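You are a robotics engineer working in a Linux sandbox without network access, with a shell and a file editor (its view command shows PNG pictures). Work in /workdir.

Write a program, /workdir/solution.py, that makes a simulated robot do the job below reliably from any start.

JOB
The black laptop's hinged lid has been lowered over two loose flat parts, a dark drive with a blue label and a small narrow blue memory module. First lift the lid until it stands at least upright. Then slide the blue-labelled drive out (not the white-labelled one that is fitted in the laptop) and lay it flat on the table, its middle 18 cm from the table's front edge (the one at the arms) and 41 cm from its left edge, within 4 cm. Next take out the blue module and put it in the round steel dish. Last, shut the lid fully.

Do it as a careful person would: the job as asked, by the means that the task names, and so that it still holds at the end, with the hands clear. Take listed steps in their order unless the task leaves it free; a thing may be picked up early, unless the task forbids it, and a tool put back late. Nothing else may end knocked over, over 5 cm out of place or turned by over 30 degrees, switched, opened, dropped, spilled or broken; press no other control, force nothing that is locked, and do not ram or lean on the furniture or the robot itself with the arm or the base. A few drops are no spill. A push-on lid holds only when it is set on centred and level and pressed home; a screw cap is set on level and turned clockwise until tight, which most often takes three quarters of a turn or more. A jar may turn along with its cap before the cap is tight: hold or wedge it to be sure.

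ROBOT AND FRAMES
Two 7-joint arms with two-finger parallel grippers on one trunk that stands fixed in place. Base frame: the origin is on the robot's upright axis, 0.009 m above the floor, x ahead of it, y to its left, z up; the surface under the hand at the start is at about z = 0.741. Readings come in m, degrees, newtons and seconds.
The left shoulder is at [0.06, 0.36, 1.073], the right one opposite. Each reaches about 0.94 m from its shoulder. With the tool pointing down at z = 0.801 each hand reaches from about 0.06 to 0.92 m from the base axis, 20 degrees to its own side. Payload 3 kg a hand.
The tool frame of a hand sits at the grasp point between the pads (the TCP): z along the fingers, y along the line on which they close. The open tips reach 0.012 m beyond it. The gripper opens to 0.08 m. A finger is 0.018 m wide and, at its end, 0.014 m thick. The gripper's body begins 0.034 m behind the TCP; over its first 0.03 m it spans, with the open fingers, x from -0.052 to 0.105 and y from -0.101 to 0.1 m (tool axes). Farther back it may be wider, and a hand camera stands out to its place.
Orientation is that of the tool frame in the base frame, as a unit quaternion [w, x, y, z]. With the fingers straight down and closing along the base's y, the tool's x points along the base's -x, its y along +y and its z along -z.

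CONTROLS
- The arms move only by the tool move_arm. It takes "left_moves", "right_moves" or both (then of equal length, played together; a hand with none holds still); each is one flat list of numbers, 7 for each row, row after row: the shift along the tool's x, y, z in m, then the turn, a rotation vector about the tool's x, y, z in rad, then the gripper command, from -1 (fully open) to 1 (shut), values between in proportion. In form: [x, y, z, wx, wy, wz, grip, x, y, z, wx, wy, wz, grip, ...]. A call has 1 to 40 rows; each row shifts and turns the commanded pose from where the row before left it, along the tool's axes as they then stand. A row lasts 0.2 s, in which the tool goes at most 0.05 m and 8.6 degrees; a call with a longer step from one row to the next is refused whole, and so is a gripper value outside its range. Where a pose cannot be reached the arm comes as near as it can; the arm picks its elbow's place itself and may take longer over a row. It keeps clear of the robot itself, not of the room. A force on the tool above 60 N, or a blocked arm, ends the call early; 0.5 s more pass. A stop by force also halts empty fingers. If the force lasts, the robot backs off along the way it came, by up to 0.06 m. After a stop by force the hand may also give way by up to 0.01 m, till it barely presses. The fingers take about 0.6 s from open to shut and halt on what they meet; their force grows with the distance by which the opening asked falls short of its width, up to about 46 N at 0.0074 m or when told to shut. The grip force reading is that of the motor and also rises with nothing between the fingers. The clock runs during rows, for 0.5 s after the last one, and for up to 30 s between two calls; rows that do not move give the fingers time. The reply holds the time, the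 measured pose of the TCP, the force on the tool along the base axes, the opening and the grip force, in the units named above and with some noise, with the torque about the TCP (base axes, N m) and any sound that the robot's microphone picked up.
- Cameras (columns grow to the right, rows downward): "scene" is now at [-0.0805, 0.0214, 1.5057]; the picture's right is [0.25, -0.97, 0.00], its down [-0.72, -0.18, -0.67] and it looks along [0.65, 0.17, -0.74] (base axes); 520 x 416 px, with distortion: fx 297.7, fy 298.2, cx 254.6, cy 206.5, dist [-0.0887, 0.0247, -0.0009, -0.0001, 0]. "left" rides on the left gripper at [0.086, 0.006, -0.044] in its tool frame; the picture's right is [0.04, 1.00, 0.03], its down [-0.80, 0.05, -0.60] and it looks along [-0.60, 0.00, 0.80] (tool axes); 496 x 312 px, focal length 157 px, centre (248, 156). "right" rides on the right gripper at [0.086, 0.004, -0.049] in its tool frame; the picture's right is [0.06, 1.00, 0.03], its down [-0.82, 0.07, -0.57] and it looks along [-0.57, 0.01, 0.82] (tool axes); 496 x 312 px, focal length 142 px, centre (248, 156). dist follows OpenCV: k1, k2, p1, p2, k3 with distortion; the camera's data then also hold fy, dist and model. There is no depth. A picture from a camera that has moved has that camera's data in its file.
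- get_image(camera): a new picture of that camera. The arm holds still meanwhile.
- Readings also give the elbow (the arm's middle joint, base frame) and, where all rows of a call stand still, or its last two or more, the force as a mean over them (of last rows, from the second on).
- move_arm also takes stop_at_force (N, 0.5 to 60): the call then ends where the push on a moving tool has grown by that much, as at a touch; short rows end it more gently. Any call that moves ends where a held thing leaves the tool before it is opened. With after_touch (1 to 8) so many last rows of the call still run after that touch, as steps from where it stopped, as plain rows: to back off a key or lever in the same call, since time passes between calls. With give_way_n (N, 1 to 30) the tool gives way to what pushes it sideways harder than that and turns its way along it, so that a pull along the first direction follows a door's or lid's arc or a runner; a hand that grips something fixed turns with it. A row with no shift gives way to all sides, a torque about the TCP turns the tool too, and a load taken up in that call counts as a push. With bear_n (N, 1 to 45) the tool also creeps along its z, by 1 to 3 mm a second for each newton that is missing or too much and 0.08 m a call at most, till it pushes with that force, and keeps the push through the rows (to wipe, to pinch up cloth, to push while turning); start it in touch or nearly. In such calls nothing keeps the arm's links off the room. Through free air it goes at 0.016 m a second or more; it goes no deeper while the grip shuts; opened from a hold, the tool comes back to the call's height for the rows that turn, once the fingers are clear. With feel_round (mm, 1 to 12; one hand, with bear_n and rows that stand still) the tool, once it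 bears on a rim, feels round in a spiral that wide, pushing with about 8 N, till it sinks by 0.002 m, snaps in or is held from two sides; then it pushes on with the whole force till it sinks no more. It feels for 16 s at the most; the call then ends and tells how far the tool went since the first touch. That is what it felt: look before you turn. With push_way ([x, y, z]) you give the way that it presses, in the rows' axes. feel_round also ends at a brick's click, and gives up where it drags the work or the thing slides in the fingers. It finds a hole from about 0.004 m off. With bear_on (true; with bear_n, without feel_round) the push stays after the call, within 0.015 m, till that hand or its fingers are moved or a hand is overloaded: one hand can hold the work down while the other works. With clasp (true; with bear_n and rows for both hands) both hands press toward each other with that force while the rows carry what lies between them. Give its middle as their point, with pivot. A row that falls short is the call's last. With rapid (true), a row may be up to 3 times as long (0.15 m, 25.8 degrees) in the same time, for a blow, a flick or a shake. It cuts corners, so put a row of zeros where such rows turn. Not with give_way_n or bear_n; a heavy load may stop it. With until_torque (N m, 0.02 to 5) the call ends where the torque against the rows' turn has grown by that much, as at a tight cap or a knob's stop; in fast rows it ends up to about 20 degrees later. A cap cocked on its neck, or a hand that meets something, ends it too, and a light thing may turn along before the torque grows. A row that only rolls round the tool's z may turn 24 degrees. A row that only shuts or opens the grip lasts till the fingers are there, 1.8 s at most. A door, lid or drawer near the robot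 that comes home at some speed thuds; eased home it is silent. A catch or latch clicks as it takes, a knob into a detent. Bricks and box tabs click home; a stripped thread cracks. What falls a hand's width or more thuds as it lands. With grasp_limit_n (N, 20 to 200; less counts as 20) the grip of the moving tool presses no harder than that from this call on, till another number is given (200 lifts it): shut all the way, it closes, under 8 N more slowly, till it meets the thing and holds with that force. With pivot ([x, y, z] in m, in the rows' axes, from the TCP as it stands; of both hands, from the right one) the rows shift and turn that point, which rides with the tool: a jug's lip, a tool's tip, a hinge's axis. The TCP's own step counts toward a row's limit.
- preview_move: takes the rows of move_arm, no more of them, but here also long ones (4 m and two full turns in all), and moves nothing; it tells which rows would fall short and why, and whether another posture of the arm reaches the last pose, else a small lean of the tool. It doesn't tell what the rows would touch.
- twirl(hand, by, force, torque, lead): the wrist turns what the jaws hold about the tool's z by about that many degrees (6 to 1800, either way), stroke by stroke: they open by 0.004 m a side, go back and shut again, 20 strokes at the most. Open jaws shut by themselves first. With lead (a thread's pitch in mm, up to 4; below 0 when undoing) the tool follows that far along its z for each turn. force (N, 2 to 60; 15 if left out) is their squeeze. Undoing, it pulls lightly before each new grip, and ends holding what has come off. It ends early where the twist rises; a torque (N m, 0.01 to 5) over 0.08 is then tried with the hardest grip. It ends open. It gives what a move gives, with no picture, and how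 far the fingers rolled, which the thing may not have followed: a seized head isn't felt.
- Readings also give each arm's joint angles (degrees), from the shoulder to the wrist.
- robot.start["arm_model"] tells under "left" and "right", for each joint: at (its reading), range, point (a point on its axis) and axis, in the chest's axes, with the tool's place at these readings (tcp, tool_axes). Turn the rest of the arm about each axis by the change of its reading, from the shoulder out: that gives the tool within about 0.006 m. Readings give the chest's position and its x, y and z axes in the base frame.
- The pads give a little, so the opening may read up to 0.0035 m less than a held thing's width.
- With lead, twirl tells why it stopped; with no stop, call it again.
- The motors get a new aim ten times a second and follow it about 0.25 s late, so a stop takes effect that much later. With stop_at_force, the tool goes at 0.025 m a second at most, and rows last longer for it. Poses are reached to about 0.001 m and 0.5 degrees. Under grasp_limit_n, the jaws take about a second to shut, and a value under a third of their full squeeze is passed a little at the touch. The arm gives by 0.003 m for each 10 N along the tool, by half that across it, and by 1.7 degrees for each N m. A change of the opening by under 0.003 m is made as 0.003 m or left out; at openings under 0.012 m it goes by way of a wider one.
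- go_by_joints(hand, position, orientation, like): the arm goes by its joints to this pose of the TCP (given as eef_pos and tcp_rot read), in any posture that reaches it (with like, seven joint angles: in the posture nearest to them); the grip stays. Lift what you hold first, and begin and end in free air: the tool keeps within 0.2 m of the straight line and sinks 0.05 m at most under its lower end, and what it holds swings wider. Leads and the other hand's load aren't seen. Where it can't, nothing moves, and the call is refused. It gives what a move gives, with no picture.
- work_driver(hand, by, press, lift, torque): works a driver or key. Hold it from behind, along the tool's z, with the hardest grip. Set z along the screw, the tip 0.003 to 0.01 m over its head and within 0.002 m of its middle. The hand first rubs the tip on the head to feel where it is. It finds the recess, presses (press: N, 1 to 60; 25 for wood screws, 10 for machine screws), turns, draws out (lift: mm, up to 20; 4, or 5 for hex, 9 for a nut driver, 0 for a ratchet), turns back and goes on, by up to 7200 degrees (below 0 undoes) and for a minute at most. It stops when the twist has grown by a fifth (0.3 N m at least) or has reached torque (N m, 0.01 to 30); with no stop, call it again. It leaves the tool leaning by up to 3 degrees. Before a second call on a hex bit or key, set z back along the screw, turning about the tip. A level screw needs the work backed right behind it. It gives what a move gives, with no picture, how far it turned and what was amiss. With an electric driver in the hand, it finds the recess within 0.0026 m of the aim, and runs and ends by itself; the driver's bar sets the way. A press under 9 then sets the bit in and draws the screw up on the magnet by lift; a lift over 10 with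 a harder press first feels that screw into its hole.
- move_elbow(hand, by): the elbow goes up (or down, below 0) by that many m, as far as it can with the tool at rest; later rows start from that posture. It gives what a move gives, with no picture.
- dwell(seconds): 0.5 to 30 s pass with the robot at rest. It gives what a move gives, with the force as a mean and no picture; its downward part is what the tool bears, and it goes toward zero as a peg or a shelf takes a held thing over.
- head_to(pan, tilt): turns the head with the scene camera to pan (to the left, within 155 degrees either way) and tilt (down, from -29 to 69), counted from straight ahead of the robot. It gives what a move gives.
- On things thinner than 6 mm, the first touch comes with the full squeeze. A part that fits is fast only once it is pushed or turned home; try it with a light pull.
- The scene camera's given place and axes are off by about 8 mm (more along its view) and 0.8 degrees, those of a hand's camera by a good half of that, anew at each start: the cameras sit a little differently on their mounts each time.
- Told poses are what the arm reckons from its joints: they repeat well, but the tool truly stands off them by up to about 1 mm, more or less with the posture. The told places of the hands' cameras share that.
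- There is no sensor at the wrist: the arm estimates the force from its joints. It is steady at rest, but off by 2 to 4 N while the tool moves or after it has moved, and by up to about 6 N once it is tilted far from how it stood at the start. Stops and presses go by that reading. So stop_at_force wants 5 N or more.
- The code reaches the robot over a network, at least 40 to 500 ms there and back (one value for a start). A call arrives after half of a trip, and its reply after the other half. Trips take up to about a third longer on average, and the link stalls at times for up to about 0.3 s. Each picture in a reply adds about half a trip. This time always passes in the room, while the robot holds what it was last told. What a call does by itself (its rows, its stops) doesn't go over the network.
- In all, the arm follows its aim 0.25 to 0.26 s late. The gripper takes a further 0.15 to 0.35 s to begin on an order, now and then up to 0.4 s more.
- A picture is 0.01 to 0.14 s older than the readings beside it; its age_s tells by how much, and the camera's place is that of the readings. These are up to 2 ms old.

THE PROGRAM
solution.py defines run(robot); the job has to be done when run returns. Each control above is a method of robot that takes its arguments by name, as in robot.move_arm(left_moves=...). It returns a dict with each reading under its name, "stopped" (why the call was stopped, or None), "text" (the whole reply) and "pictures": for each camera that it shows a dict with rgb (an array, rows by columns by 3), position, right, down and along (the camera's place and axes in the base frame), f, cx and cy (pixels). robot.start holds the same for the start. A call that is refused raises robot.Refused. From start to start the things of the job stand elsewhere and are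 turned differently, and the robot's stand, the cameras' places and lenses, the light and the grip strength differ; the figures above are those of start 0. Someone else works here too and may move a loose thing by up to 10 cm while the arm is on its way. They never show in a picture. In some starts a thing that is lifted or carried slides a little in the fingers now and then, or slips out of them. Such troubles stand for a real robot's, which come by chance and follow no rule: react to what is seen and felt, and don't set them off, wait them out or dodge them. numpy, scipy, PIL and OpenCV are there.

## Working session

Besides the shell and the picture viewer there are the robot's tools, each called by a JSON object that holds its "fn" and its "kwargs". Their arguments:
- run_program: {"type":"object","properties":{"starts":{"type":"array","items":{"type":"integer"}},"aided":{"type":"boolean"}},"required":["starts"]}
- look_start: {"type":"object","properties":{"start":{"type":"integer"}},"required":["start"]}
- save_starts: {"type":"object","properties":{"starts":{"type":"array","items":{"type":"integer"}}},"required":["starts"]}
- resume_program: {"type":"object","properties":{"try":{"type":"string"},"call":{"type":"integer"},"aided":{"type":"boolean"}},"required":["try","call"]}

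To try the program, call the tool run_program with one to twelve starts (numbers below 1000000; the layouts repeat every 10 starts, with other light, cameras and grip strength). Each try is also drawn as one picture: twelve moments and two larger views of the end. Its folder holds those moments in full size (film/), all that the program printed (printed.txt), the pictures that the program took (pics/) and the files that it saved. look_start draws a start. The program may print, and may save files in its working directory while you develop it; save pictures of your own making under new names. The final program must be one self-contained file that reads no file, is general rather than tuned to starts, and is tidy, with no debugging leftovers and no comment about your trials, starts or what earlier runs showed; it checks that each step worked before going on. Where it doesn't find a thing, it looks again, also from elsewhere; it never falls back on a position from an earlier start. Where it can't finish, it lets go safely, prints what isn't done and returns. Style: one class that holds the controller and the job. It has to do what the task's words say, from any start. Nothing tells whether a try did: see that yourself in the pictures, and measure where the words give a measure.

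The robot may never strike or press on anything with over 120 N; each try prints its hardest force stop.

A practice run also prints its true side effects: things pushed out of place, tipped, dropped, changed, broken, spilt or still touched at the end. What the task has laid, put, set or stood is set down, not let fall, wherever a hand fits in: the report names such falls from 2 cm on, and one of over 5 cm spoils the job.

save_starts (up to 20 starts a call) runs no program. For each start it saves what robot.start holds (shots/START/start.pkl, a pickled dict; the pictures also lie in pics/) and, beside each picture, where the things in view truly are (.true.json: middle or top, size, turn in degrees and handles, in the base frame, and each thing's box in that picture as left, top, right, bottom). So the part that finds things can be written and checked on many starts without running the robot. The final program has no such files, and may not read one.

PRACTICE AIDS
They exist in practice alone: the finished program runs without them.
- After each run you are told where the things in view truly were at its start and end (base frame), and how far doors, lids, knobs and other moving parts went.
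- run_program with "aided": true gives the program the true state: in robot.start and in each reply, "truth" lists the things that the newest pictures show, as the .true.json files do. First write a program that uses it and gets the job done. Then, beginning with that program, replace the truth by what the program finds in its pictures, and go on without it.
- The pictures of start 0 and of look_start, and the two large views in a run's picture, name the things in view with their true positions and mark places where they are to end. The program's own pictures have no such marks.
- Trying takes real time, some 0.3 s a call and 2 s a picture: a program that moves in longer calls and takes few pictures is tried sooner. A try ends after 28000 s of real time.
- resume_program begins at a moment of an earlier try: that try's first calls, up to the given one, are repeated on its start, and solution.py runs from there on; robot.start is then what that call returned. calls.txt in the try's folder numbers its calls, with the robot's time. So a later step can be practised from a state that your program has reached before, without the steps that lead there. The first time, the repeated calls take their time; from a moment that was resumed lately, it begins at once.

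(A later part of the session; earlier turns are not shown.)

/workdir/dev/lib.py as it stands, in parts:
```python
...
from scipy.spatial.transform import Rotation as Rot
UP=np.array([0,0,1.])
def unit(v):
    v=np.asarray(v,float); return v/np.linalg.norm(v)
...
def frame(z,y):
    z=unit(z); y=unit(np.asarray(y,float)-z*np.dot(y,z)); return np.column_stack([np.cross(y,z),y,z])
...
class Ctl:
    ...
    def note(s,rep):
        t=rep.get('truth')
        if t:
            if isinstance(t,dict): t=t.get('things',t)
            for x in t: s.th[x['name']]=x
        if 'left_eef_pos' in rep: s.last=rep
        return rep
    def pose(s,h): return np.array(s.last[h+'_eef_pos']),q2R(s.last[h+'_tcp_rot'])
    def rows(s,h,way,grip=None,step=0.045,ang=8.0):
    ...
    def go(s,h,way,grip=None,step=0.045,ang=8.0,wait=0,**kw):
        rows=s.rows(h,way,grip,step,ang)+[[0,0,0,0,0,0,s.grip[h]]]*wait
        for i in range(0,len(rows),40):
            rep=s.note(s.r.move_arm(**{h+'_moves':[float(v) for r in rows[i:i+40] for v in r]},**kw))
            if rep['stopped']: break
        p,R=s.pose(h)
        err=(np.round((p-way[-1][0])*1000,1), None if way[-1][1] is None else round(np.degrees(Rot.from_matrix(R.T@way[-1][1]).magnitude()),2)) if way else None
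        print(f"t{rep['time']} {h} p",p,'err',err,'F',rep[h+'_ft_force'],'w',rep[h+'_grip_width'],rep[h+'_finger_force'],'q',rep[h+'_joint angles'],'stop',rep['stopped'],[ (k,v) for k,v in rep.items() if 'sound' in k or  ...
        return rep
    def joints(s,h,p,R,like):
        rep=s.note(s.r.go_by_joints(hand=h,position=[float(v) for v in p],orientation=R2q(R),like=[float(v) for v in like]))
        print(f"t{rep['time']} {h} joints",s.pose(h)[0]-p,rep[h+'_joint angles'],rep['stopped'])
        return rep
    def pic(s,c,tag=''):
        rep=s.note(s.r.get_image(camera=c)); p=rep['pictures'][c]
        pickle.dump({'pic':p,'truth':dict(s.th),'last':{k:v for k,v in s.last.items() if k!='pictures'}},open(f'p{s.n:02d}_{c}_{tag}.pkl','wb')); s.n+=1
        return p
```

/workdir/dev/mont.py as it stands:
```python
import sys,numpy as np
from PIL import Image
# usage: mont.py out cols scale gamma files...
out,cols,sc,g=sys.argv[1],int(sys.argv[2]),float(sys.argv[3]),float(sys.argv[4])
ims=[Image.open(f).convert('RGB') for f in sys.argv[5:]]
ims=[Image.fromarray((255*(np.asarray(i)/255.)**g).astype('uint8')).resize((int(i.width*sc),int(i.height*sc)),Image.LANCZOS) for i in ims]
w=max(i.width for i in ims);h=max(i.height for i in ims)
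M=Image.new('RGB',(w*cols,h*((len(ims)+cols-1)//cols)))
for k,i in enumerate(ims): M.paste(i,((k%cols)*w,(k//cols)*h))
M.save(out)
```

View /workdir/runs/005_start0/film.png

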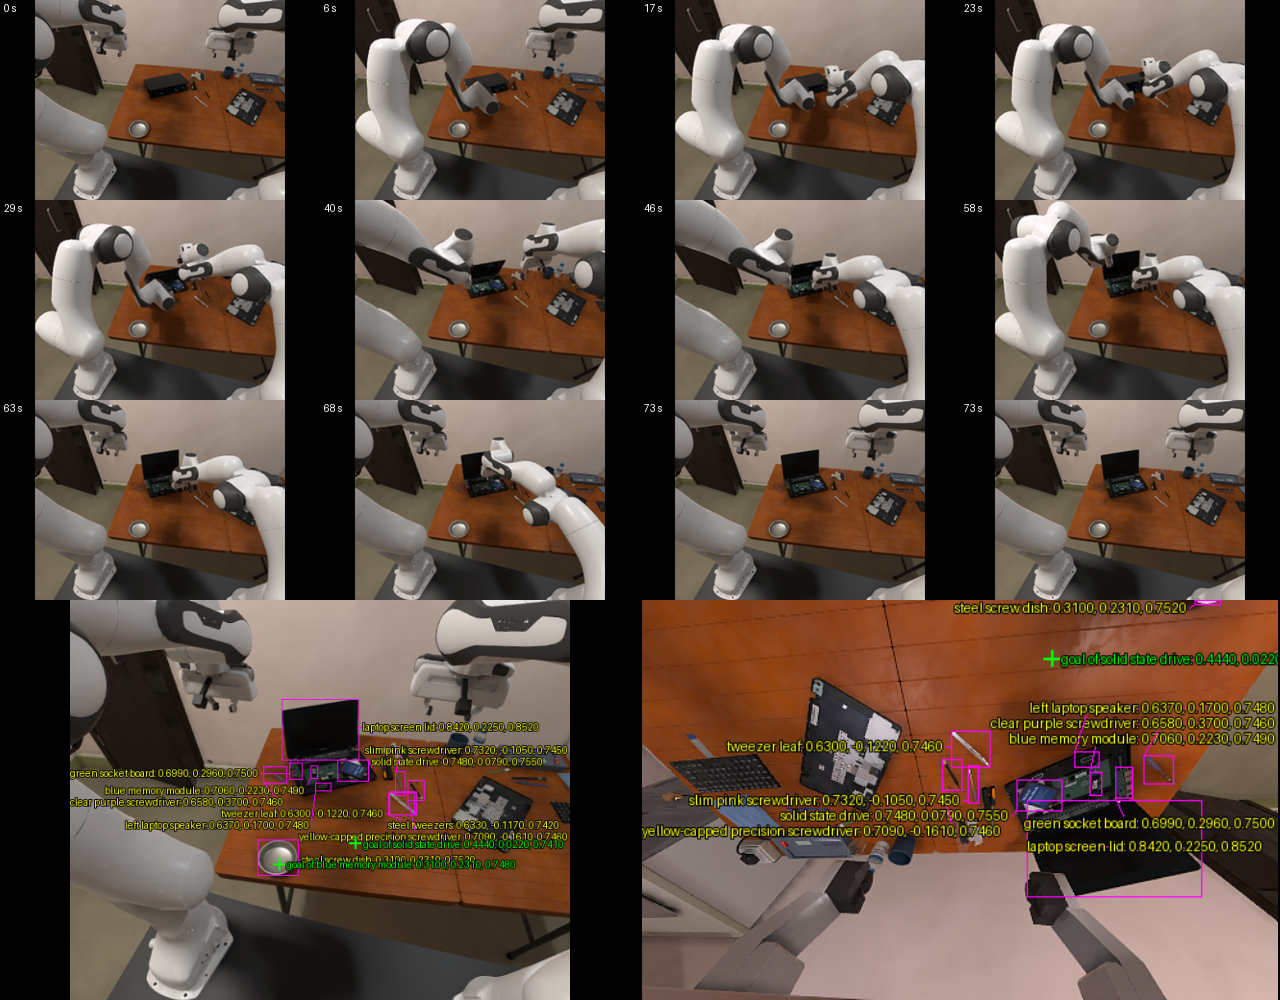

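View /workdir/dev/m.png

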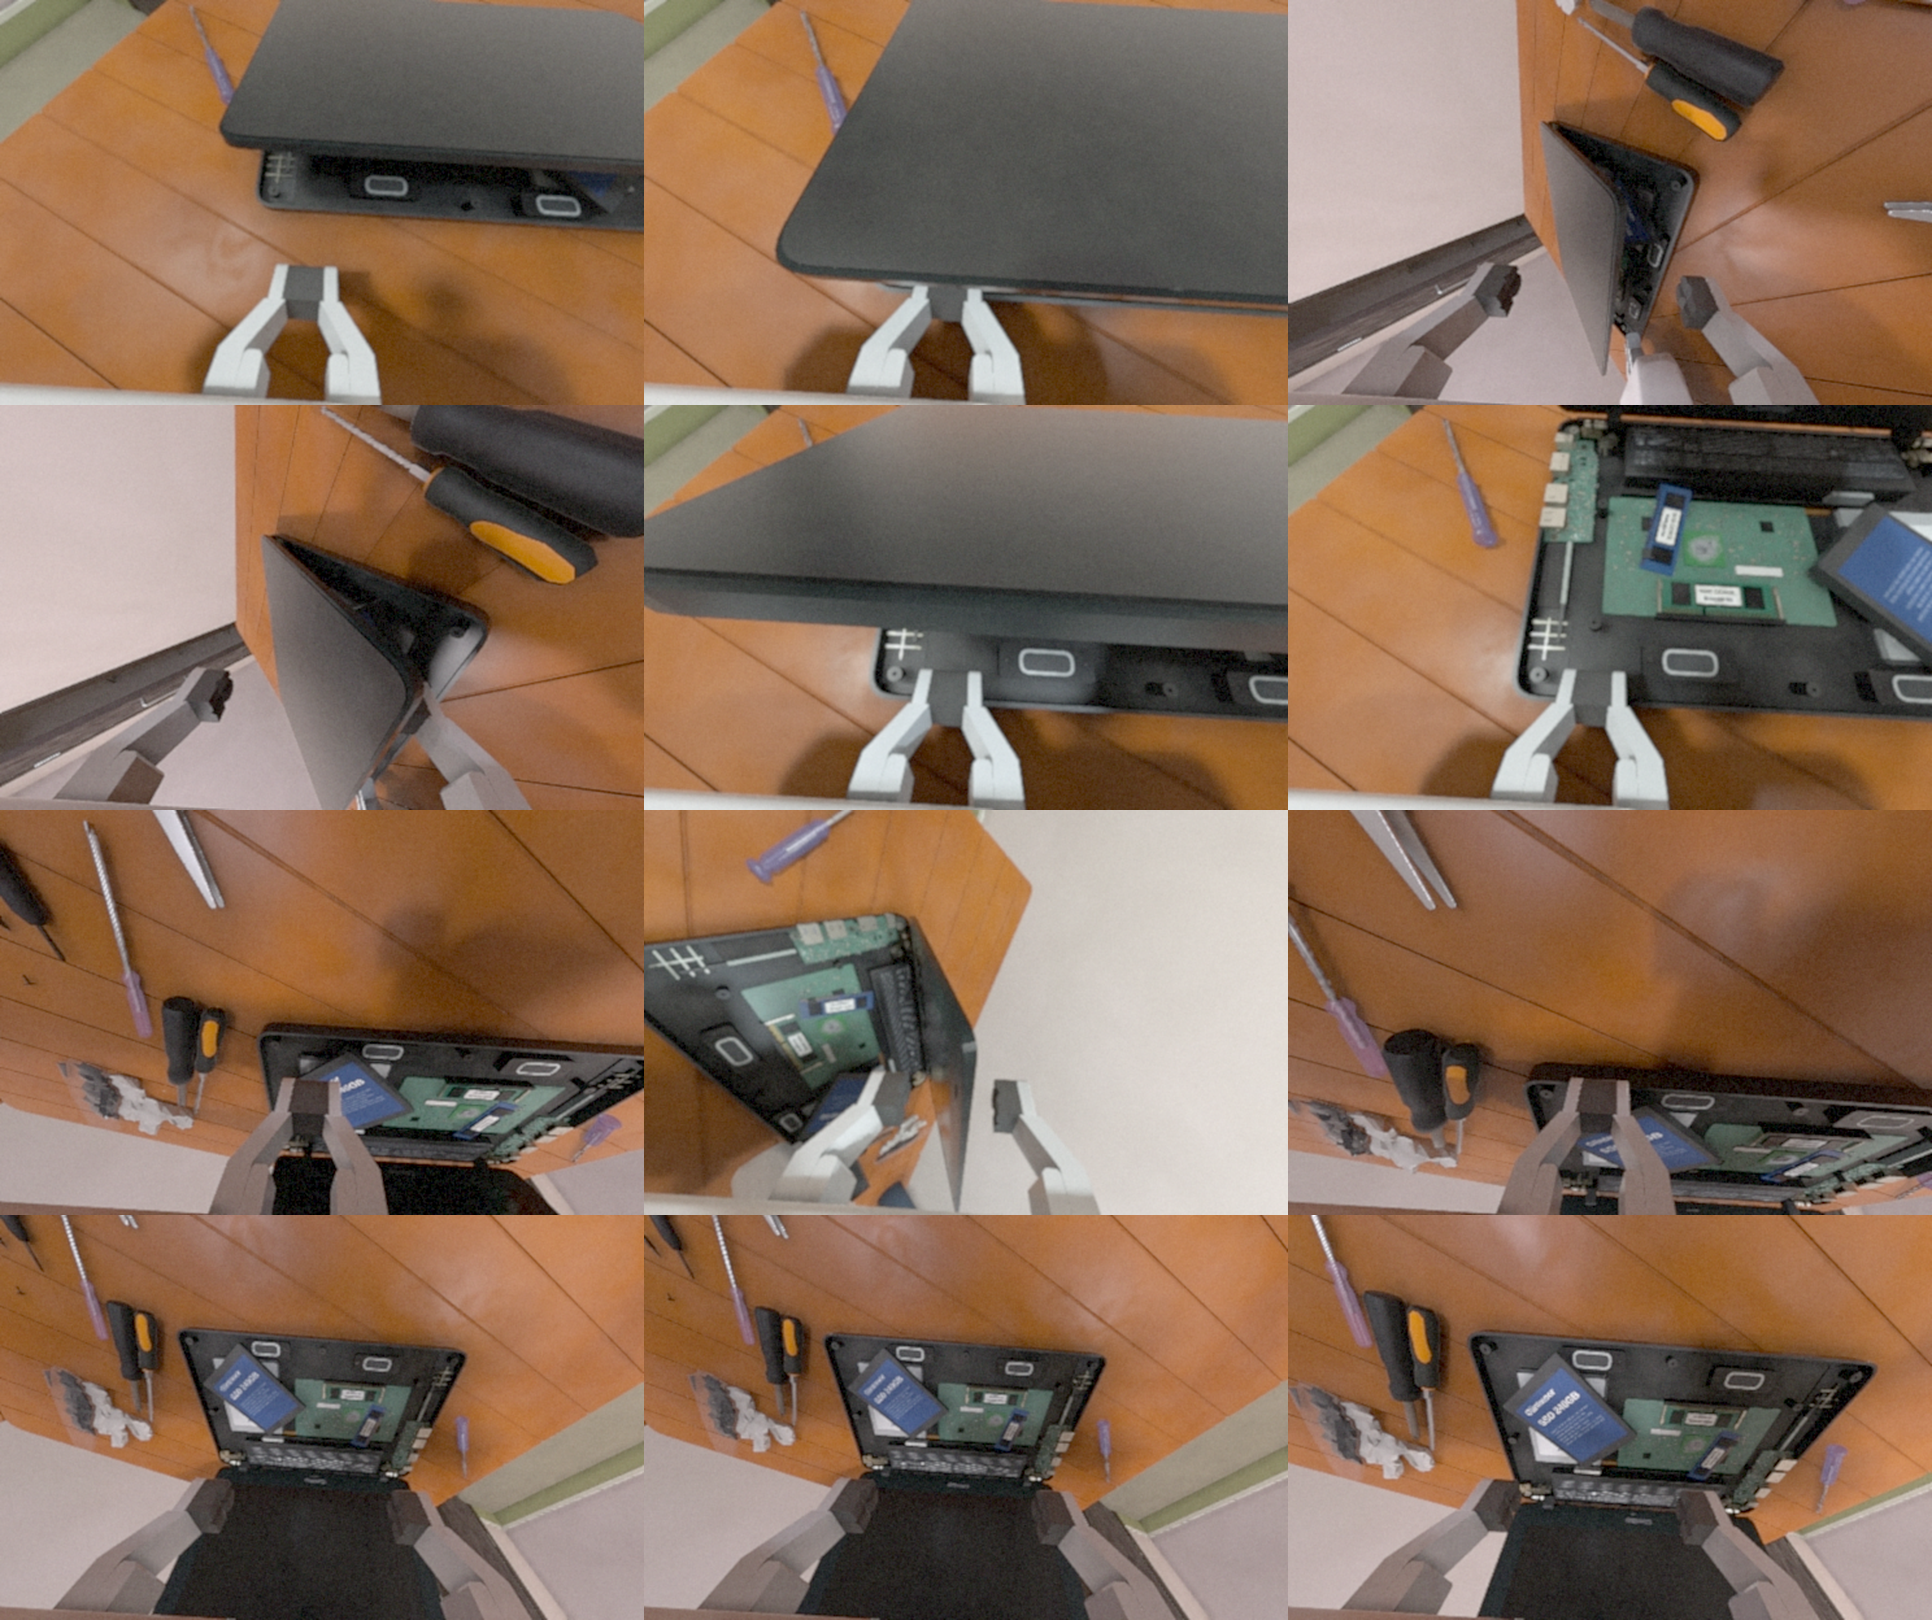

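```bash
cd /workdir && python3 - <<'E'
s=open('dev/lib.py').read()
a=s.index("        err=(np.round"); b=s.index("        return rep\n    def joints")
s=s[:a]+"""        err=(np.round((p-way[-1][0])*1000,1).tolist(), None if way[-1][1] is None else round(float(np.degrees(Rot.from_matrix(R.T@way[-1][1]).magnitude())),1)) if way else None
        log(f"t{rep['time']} {h} p",p,'err',err,'F',rep.get(h+'_mean force',rep[h+'_ft_force']),'w',rep[h+'_grip_width'],rep[h+'_finger_force'],'q',[round(v) for v in rep[h+'_joint angles']],rep['stopped'] or '',rep.get('heard',''),[l for l in rep['text'].split('\\n') if not l.startswith(('left','right','time','chest','head'))])
"""+s[b:]
s=s.replace("        print(f\"t{rep['time']} {h} joints","        log(f\"t{rep['time']} {h} joints").replace("UP=np.array","def log(*a):\n    with open('log.txt','a') as f: print(*a,file=f)\nUP=np.array")
open('dev/lib.py','w').write(s)
E
cat > dev/e4.py <<'E'
def run(robot):
    np.set_printoptions(precision=4,suppress=True,linewidth=200)
    c=Ctl(robot)
    S={'left':1,'right':-1}
    def lap():
        lid=c.th['laptop screen lid']; ax=unit(lid['axis']); return ax,np.array(lid['pivot']),np.cross(ax,UP)
    ax,H,back=lap(); zt=H[2]-0.017
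    n='left' if np.linalg.norm(H+0.1*ax-[.06,.36,1.07])<np.linalg.norm(H-0.1*ax-[.06,-.36,1.07]) else 'right'
    f='right' if n=='left' else 'left'
    def P(h,a,t,f=-1,w=0.04,lat=0.115,out=0.):
        z=back*np.sin(np.radians(t))-UP*np.cos(np.radians(t)); u=np.cross(z,ax)
        e=-back*np.cos(np.radians(a))+UP*np.sin(np.radians(a)); nn=np.cross(ax,e)
        edge=H+S[h]*lat*ax+0.198*e+(0.007 if f>0 else 0)*nn
        tip=edge+0.016*(z if (t-(90-a))*f>0 else -e)
        return tip-(0.012+out)*z-f*w*u, frame(z,u*S[h])
    def show(cam,tag):
        c.pic(cam,tag); l=c.th['laptop screen lid']; log('   ',tag,l['now'],l['pivot'],l['axis'])
    Rd=frame(-UP,ax); R0=frame(-UP,[0,1,0])
    home={h:(np.array([0.42,0.36*S[h],zt+0.33]),R0) for h in S}
    robot.head_to(pan=8,tilt=50); show('scene','first')
    c.go('right',[([0.45,-0.2,zt+0.08],R0)]); c.pic('right','calib')
    c.go('right',[([0.45,-0.2,zt+0.03],R0)])
    c.go('right',[([0.45,-0.2,zt],R0)],step=0.003,stop_at_force=6); log('table',zt,c.th['table front strip']['top'])
    c.go('right',[([0.45,-0.2,zt+0.1],R0),home['right']])
    c.go('left',[([0.33,0.2,zt+0.3],R0)]); c.pic('left','corner')
    c.go('left',[([0.42,-0.08,zt+0.2],R0),([0.42,-0.08,zt+0.08],R0)]); c.pic('left','calib')
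    c.go('left',[([0.42,-0.08,zt+0.2],R0),home['left']])
    c.go(n,[(H-0.22*back+0.21*UP,Rd)]); show(n,'laptop')
    t=np.radians(54); Rh=frame(back*np.sin(t)-UP*np.cos(t),-ax)
    rim=H-0.194*back+S[n]*0.11*ax-0.003*UP
    ph=rim-Rh@[-0.009,0,0.012]
    c.joints(n,ph-0.08*back+0.17*UP,Rh,[20,20,15,125,-110,45,-35])
    c.go(n,[(ph-0.05*back+0.03*UP,Rh)],grip=1.)
    show(n,'prehold')
    c.go(n,[(ph-0.02*back+0.012*UP,Rh),(ph+0.01*UP,Rh)],step=0.02)
    c.go(n,[(ph-0.012*UP,Rh)],step=0.003,stop_at_force=6)
    p,R=c.pose(n)
    c.go(n,[],wait=5,bear_n=15,push_way=[float(v) for v in R.T@-UP],bear_on=True)
    c.go(f,[(H-0.27*back+0.2*UP+S[f]*0.2*ax,P(f,0,0)[1]),P(f,11,45,out=0.06)]); show(f,'prelift')
    c.go(f,[P(f,11,45)],step=0.02)
    c.go(f,[P(f,a,45) for a in range(15,66,5)],step=0.012,wait=2); show(n,'half')
    c.go(f,[P(f,60,45),P(f,60,45,out=0.06),(H-0.24*back+0.2*UP+S[f]*0.22*ax,P(f,0,10)[1]),home[f]])
    c.go(n,[(ph+0.025*UP,Rh),(ph-0.08*back+0.2*UP,Rh)],step=0.02)
    c.joints(n,H-0.25*back+0.25*UP+S[n]*0.2*ax,P(n,0,20)[1],[15,25,0,110,-20,35,-45])
    def hold():
        rim=H-0.197*back+S[f]*0.11*ax-0.003*UP
        c.go(f,[(rim+0.12*UP-0.05*back,Rd),(rim+0.05*UP,Rd)],grip=1.); show(f,'hold2')
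        c.go(f,[(rim+0.02*UP,Rd)])
        c.go(f,[(rim,Rd)],step=0.003,stop_at_force=6)
        c.go(f,[],wait=5,bear_n=18,bear_on=True)
        return rim
    rim=hold()
    c.go(n,[P(n,58,45,w=.02,out=0.06)],grip=0.); show(n,'prepush')
    c.go(n,[P(n,58,45,w=.02)])
    c.go(n,[P(n,a,45,w=.02) for a in range(63,104,5)],step=0.012,wait=2)
    p,R=c.pose(n)
    c.go(n,[(p+0.05*UP-0.04*back,R),home[n]],grip=-1.)
    c.go(f,[(rim+0.06*UP,Rd),(rim+0.15*UP-0.05*back,Rd),home[f]],grip=1.); show('scene','open')
    ax,H,back=lap()
    c.go(n,[(H-0.19*back+0.14*UP,Rd)],grip=-1.); show(n,'inside')
    c.go(n,[(H-0.13*back+0.06*UP+S[n]*0.03*ax,Rd)]); show(n,'inside2')
    c.go(n,[(H-0.25*back+0.25*UP+S[n]*0.2*ax,P(n,0,10)[1])])
    rim=hold()
    a0=c.th['laptop screen lid']['now']
    p,R=P(n,a0+3,30)
    c.go(n,[(p+0.08*UP-0.06*back,R)]); show(n,'preshut')
    c.go(n,[(p+0.03*UP-0.01*back,R)])
    c.go(n,[(p,R)],step=0.01)
    c.go(n,[P(n,a,30,f=1) for a in np.arange(a0,54,-5)],step=0.012,wait=2) if False else None
    p,R=P(n,a0+3,30,f=1)
    c.go(n,[(p,R)],step=0.01)
    c.go(n,[P(n,a,30,f=1) for a in np.linspace(a0,57,10)],step=0.012,wait=2); show(n,'halfshut')
    c.go(f,[(rim+0.05*UP,Rd),(rim+0.1*UP-0.08*back,Rd),home[f]],grip=1.)
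    c.go(n,[P(n,a,np.interp(a,[20,57],[5,30]),f=1) for a in np.linspace(52,7,10)],step=0.012,wait=2)
    c.go(n,[P(n,-3,5,f=1)],step=0.003,stop_at_force=12); show(n,'shut')
    p,R=c.pose(n)
    c.go(n,[(p+0.1*UP,R),(H-0.22*back+0.21*UP,Rd)]); show(n,'end')
    c.go(n,[home[n]]); show('scene','end')
    log(c.th.get('blue memory module'))
E
python3 - <<'E'
s=open('/workdir/dev/e4.py').read()
s=s.replace("""    p,R=P(n,a0+3,30)
""","""    p,R=P(n,a0+3,30,f=1)
""").replace("""    c.go(n,[P(n,a,30,f=1) for a in np.arange(a0,54,-5)],step=0.012,wait=2) if False else None
    p,R=P(n,a0+3,30,f=1)
    c.go(n,[(p,R)],step=0.01)
""","")
open('/workdir/dev/e4.py','w').write(s)
E
cat dev/lib.py dev/e4.py > solution.py
```

```text
(no output)
```

{"fn": "run_program", "kwargs": {"starts": [2,3], "aided": true}}

```text
start 2: the program ran to its end; ended at 119 s after 64 calls; force stops 0; side effects: none; picture: runs/006_start2/film.png
truly, at the start (base frame, m): laptop screen lid middle [0.789, -0.01, 0.795], turned to 15.0 degrees (shut 0.0, open 130.0); solid state drive middle [0.769, -0.082, 0.762], turned 87.0 degrees; table front strip top [0.388, -0.373, 0.749], turned -97.0 degrees; steel screw dish middle [0.501, 0.231, 0.76], turned -104.0 degrees; long black and orange screwdriver middle [0.812, -0.22, 0.757], turned -5.0 degrees; tweezer leaf middle [0.622, -0.33, 0.754], turned to -0.0 degrees (shut 0.0, open 3.0); thick black screwdriver middle [0.806, -0.236, 0.759], turned -1.0 degrees; yellow-capped precision screwdriver middle [0.746, -0.301, 0.754], turned 4.0 degrees; steel tweezers middle [0.623, -0.325, 0.75], turned 81.0 degrees; right laptop speaker middle [0.699, -0.073, 0.756], turned -88.0 degrees; slim pink screwdriver middle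 [0.763, -0.264, 0.753], turned 178.0 degrees; hard drive middle [0.765, -0.096, 0.755], turned -88.0 degrees; opened laptop middle [0.785, -0.01, 0.756], turned -88.0 degrees; clear purple screwdriver middle [0.771, 0.209, 0.754], turned -9.0 degrees
truly, at the end (base frame, m): laptop screen lid middle [0.787, -0.009, 0.77], turned to -0.0 degrees (shut 0.0, open 130.0); table front strip top [0.388, -0.373, 0.749], turned -97.0 degrees; steel screw dish middle [0.501, 0.231, 0.76], turned -104.0 degrees; tweezer leaf middle [0.622, -0.33, 0.754], turned to -0.0 degrees (shut 0.0, open 3.0); steel tweezers middle [0.623, -0.325, 0.75], turned 81.0 degrees; old laptop keyboard middle [0.573, -0.588, 0.752], turned -94.0 degrees; laptop top case middle [0.58, -0.588, 0.753], turned -94.0 degrees; silver foil tape middle [0.604, -0.612, 0.755], turned to -0.0 degrees (shut 0.0, open 150.0); keyboard ribbon fold middle [0.655, -0.582, 0.765], turned to -1.6 degrees (shut 0.0, open 80.0)
truly, parts that move: laptop screen lid turns from 0 (shut) to 130 (open) degrees: 15 at the start, -0 to 101.9 on the way, -0 at the end; tweezer leaf turns from 0 (shut) to 3 (open) degrees: -0 at the start, -0 to -0 on the way, -0 at the end; keyboard ribbon root turns from 0 (shut) to 80 (open) degrees: -1.8 at the start, -1.8 to -1.8 on the way, -1.8 at the end; silver foil tape turns from 0 (shut) to 150 (open) degrees: -0 at the start, -0 to -0 on the way, -0 at the end; keyboard ribbon fold turns from 0 (shut) to 80 (open) degrees: -1.6 at the start, -1.6 to -1.6 on the way, -1.6 at the end

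start 3: the program ran to its end; ended at 145 s after 64 calls; force stops 0; side effects: none; picture: runs/006_start3/film.png
truly, at the start (base frame, m): laptop screen lid middle [0.778, 0.003, 0.794], turned to 15.0 degrees (shut 0.0, open 130.0); solid state drive middle [0.714, -0.069, 0.762], turned 38.0 degrees; table front strip top [0.4, -0.374, 0.748], turned -93.0 degrees; steel screw dish middle [0.456, 0.103, 0.759], turned -63.0 degrees; clear purple screwdriver middle [0.68, 0.202, 0.753], turned 19.0 degrees; tweezer leaf middle [0.626, -0.222, 0.753], turned to -0.0 degrees (shut 0.0, open 3.0); steel tweezers middle [0.626, -0.217, 0.749], turned 88.0 degrees
truly, at the end (base frame, m): laptop screen lid middle [0.774, 0.004, 0.769], turned to 0.0 degrees (shut 0.0, open 130.0); solid state drive middle [0.714, -0.07, 0.762], turned 37.0 degrees; table front strip top [0.4, -0.374, 0.748], turned -93.0 degrees; blue memory module middle [0.801, 0.068, 0.756], turned 155.0 degrees; steel screw dish middle [0.456, 0.103, 0.759], turned -63.0 degrees; tweezer leaf middle [0.626, -0.222, 0.753], turned to -0.0 degrees (shut 0.0, open 3.0); steel tweezers middle [0.626, -0.217, 0.749], turned 88.0 degrees; old laptop keyboard middle [0.609, -0.575, 0.751], turned -147.0 degrees; clear purple screwdriver middle [0.68, 0.202, 0.753], turned 19.0 degrees; yellow-capped precision screwdriver middle [0.72, -0.291, 0.753], turned 27.0 degrees; laptop top case middle [0.613, -0.581, 0.752], turned -147.0 degrees
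truly, parts that move: laptop screen lid turns from 0 (shut) to 130 (open) degrees: 15 at the start, -0 to 103.3 on the way, 0 at the end; tweezer leaf turns from 0 (shut) to 3 (open) degrees: -0 at the start, -0 to -0 on the way, -0 at the end
```

```bash
cd /workdir; cut -c1-260 runs/006_start2/log.txt | sed 's/ \[\]$//; s/stopped in row.*/STOP/'; python3 dev/mont.py dev/m.png 4 1 0.7 $(ls runs/006_start2/pics/*.png | tail -n +4 | head -16)
```

```text
    first 15.0 [0.882, -0.008, 0.766] [-0.03, 1.0, 0.0]
t3.6 right p [ 0.449  -0.2001  0.8286] err ([-1.0, -0.1, -0.4], 0.0) F [-0.3, -0.5, 0.5] w 0.08 0.1 q [14, 9, 8, 152, -4, 19, 25]  
t4.6 right p [ 0.45   -0.2005  0.7799] err ([0.0, -0.5, 0.9], 0.0) F [-0.4, -0.2, 0.5] w 0.08 0.0 q [16, 18, 5, 150, -8, 12, 28]  
t6.9 right p [ 0.4506 -0.2002  0.7613] err ([0.6, -0.2, 12.3], 0.0) F [-1.1, 0.5, -0.2] w 0.08 0.1 q [17, 22, 3, 149, -8, 9, 28] STOP
table 0.749 [0.388, -0.373, 0.749]
t9.3 right p [ 0.4193 -0.3601  1.0792] err ([-0.7, -0.1, 0.2], 0.2) F [-1.2, -0.5, -0.3] w 0.08 0.1 q [3, -34, -3, 150, -2, 64, 2]  
t11.2 left p [0.3297 0.2    1.0489] err ([-0.3, 0.0, -0.1], 0.2) F [0.7, -0.1, 0.3] w 0.08 0.0 q [17, -44, 13, 160, 10, 63, 22]  
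t13.8 left p [ 0.4185 -0.0799  0.8298] err ([-1.5, 0.1, 0.8], 0.3) F [0.2, -0.7, 1.2] w 0.08 0.1 q [26, 28, 24, 122, -20, 33, 65]  
t18.0 left p [0.4202 0.3591 1.0786] err ([0.2, -0.9, -0.4], 0.1) F [1.0, 0.1, -0.1] w 0.08 0.0 q [0, -34, 0, 150, 0, 64, 0]  
t20.9 left p [ 0.6622 -0.0151  0.9744] err ([0.1, -0.5, -1.6], 0.4) F [-0.6, -0.8, 0.6] w 0.08 0.0 q [20, 35, 16, 84, -10, 63, 39]  
    laptop 15.0 [0.882, -0.008, 0.766] [-0.03, 1.0, 0.0]
t24.1 left joints [ 0.0006 -0.0005  0.0004] [10.4, 13.2, 17.2, 128.3, -114.2, 28.1, -48.5] None
t26.2 left p [0.6302 0.0946 0.8079] err ([-0.2, 0.1, 0.6], 0.3) F [0.6, -0.8, -2.6] w 0.0 31.1 q [10, 35, 18, 119, -132, 38, -34]  
    prehold 15.0 [0.882, -0.008, 0.766] [-0.03, 1.0, 0.0]
t27.7 left p [0.6808 0.0967 0.7862] err ([0.4, 0.7, -1.1], 0.2) F [-0.3, 0.5, 0.1] w 0.0 31.0 q [9, 43, 16, 108, -132, 35, -37]  
t29.6 left p [0.6812 0.0957 0.7751] err ([0.8, -0.3, 9.8], 0.2) F [1.4, 0.4, -0.5] w 0.0 31.1 q [9, 45, 16, 107, -133, 36, -37] STOP
t31.1 left p [0.6818 0.0957 0.7744] err None F [0.18, 1.12, 13.36] w 0.0 31.2 q [10, 45, 16, 107, -134, 36, -36]  
t36.0 right p [ 0.6804 -0.1305  0.8705] err ([0.5, -1.4, -1.2], 0.2) F [1.6, 1.2, -0.3] w 0.08 0.1 q [64, 44, -48, 124, -22, -20, -31]  
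    prelift 14.7 [0.882, -0.008, 0.766] [-0.03, 1.0, 0.0]
t38.0 right p [ 0.7228 -0.1266  0.8301] err ([0.5, 1.2, 0.9], 0.3) F [1.3, 0.7, -1.3] w 0.08 0.1 q [55, 52, -42, 113, -23, -19, -30]  
t43.3 right p [ 0.8254 -0.1247  0.9663] err ([-3.0, -0.0, -1.4], 0.3) F [-5.55, 0.81, -3.82] w 0.08 0.6 q [29, 40, -16, 94, -28, 5, -45]  
    half 63.5 [0.883, -0.007, 0.766] [-0.03, 1.0, 0.0]
t48.7 right p [ 0.4216 -0.3591  1.0777] err ([1.6, 0.9, -1.3], 0.4) F [0.5, -0.7, 1.0] w 0.08 0.0 q [2, -34, -2, 150, -1, 63, 1]  
t51.9 left p [0.5987 0.0945 0.9709] err ([-1.7, 0.9, -6.4], 0.5) F [0.5, 1.4, -3.0] w 0.0 31.5 q [10, 10, 17, 129, -111, 26, -52]  
t55.0 left joints [0.0003 0.0004 0.0002] [-0.6, 4.3, 18.4, 128.2, -16.0, 29.7, -58.3] None
t58.5 right p [ 0.6871 -0.1242  0.8141] err ([-1.3, -0.3, 1.1], 0.3) F [-1.2, 0.2, -0.2] w 0.0 35.9 q [14, 41, 7, 98, -7, 41, 23]  
    hold2 63.4 [0.883, -0.007, 0.766] [-0.03, 1.0, 0.0]
t59.4 right p [ 0.6887 -0.1244  0.7829] err ([0.3, -0.5, -0.1], 0.3) F [-1.2, -0.5, -0.2] w 0.0 35.9 q [14, 45, 7, 97, -8, 38, 24]  
t60.9 right p [ 0.6894 -0.1245  0.7754] err ([1.0, -0.6, 12.4], 0.4) F [-0.7, -0.2, 1.5] w 0.0 36.1 q [14, 46, 7, 96, -8, 38, 23] STOP
t62.5 right p [ 0.6895 -0.1244  0.7753] err None F [-8.07, -3.17, 16.5] w 0.0 36.5 q [14, 46, 7, 96, -8, 38, 23]  
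t64.5 left p [0.7464 0.1032 0.985 ] err ([1.0, 0.2, -0.4], 0.4) F [0.1, 0.7, -1.3] w 0.04 0.2 q [19, 27, 0, 105, -69, 15, -8]  
    prepush 63.3 [0.883, -0.007, 0.766] [-0.03, 1.0, 0.0]
t66.3 left p [0.7872 0.1033 0.9429] err ([-0.6, -0.9, -0.1], 0.4) F [0.2, 0.3, -1.8] w 0.04 0.1 q [18, 37, -2, 95, -70, 13, -7]  
t70.9 left p [0.9236 0.1083 0.9675] err ([-1.5, -0.0, 1.5], 0.5) F [-6.2, -1.41, -1.01] w 0.0404 1.7 q [10, 62, 13, 53, -47, 29, -42]  
t74.4 left p [0.4207 0.3601 1.0742] err ([0.7, 0.1, -4.8], 0.4) F [2.1, -1.7, -1.1] w 0.08 0.0 q [-3, -34, 3, 151, 2, 63, -2]  
t77.8 right p [ 0.4202 -0.3588  1.0713] err ([0.2, 1.2, -7.7], 0.6) F [-0.5, 0.9, 0.5] w 0.0 36.5 q [2, -34, -2, 151, -1, 63, 1]  
    open 101.8 [0.884, -0.007, 0.766] [-0.03, 1.0, 0.0]
t80.6 left p [ 0.6933 -0.0118  0.9054] err ([-0.8, 0.9, -0.6], 0.2) F [-1.1, 0.9, 0.6] w 0.08 0.1 q [19, 44, 15, 78, -13, 59, 39]  
    inside 101.8 [0.884, -0.007, 0.766] [-0.03, 1.0, 0.0]
t82.0 left p [0.7532 0.0189 0.8246] err ([0.0, -0.2, -1.4], 0.2) F [-0.4, -0.5, 0.4] w 0.08 0.1 q [18, 60, 13, 62, -13, 59, 34]  
    inside2 101.8 [0.884, -0.007, 0.766] [-0.03, 1.0, 0.0]
t85.1 left p [0.6285 0.186  1.017 ] err ([0.4, 0.6, 1.0], 0.3) F [0.0, -1.1, -0.2] w 0.08 0.0 q [-13, 8, 31, 121, -11, 43, -63]  
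t88.0 right p [ 0.6915 -0.1242  0.8128] err ([1.1, -1.3, -0.2], 0.4) F [-0.9, -0.4, -0.7] w 0.0 36.0 q [14, 42, 7, 97, -8, 41, 24]  
    hold2 101.8 [0.884, -0.007, 0.766] [-0.03, 1.0, 0.0]
t89.0 right p [ 0.6907 -0.1233  0.783 ] err ([0.3, -0.4, 0.0], 0.4) F [-0.4, -0.1, -0.5] w 0.0 36.5 q [14, 45, 7, 96, -8, 39, 23]  
t90.5 right p [ 0.6907 -0.1228  0.7754] err ([0.3, 0.1, 12.4], 0.4) F [-0.7, -1.1, 0.7] w 0.0 36.7 q [14, 46, 7, 96, -8, 38, 23] STOP
t92.0 right p [ 0.6907 -0.1227  0.7753] err None F [-7.52, -3.95, 15.63] w 0.0 36.2 q [15, 46, 7, 96, -8, 38, 24]  
t93.8 left p [0.8453 0.1063 1.0115] err ([0.0, -0.6, -0.7], 0.4) F [-0.1, -0.6, 0.2] w 0.08 0.0 q [6, 44, 19, 74, -36, 40, -49]  
    preshut 101.8 [0.884, -0.007, 0.766] [-0.03, 1.0, 0.0]
t95.0 left p [0.8957 0.1085 0.9628] err ([0.5, 0.1, 0.6], 0.1) F [0.4, 0.4, -0.8] w 0.08 0.2 q [8, 60, 18, 53, -34, 43, -54]  
t96.3 left p [0.9052 0.1089 0.9325] err ([-0.0, 0.2, 0.3], 0.2) F [0.0, -0.2, 0.4] w 0.08 0.1 q [10, 65, 17, 47, -34, 43, -56]  
t101.1 left p [0.7488 0.1044 0.9153] err ([2.1, 0.5, 2.5], 0.7) F [7.39, -0.71, 3.14] w 0.08 0.2 q [10, 35, 10, 101, -46, 21, -31]  
    halfshut 58.2 [0.884, -0.006, 0.766] [-0.03, 1.0, 0.0]
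t104.3 right p [ 0.4188 -0.3589  1.0713] err ([-1.2, 1.1, -7.7], 0.3) F [0.5, 0.8, 0.7] w 0.0 35.9 q [1, -34, -1, 151, -1, 63, 1]  
t109.2 left p [0.6593 0.1008 0.8056] err ([-0.7, -0.5, 2.0], 0.2) F [2.66, -1.44, 6.09] w 0.08 0.3 q [3, 41, 22, 105, -29, 34, -46]  
t112.1 left p [0.6564 0.1006 0.781 ] err ([-1.2, -0.7, 9.1], 0.4) F [0.3, -0.6, 0.8] w 0.08 0.0 q [4, 43, 20, 105, -30, 32, -44] STOP
    shut -0.0 [0.884, -0.006, 0.766] [-0.04, 1.0, 0.0]
t115.7 left p [ 0.6674 -0.0131  0.9749] err ([3.3, 0.5, -1.1], 1.1) F [-0.2, 0.1, 0.7] w 0.08 0.0 q [21, 36, 13, 82, -8, 64, 38]  
    end -0.0 [0.884, -0.006, 0.766] [-0.04, 1.0, 0.0]
t118.6 left p [0.4232 0.3611 1.0795] err ([3.2, 1.1, 0.5], 0.5) F [1.7, 0.0, 0.3] w 0.08 0.1 q [2, -34, -2, 150, -1, 64, 0]  
    end -0.0 [0.884, -0.006, 0.766] [-0.04, 1.0, 0.0]
{'name': 'blue memory module', 'centre': [0.791, 0.061, 0.758], 'size': [0.068, 0.022, 0.003], 'yaw': -178.0, 'tilt': 2, 'foot_top_z': [0.755, 0.76]}
```

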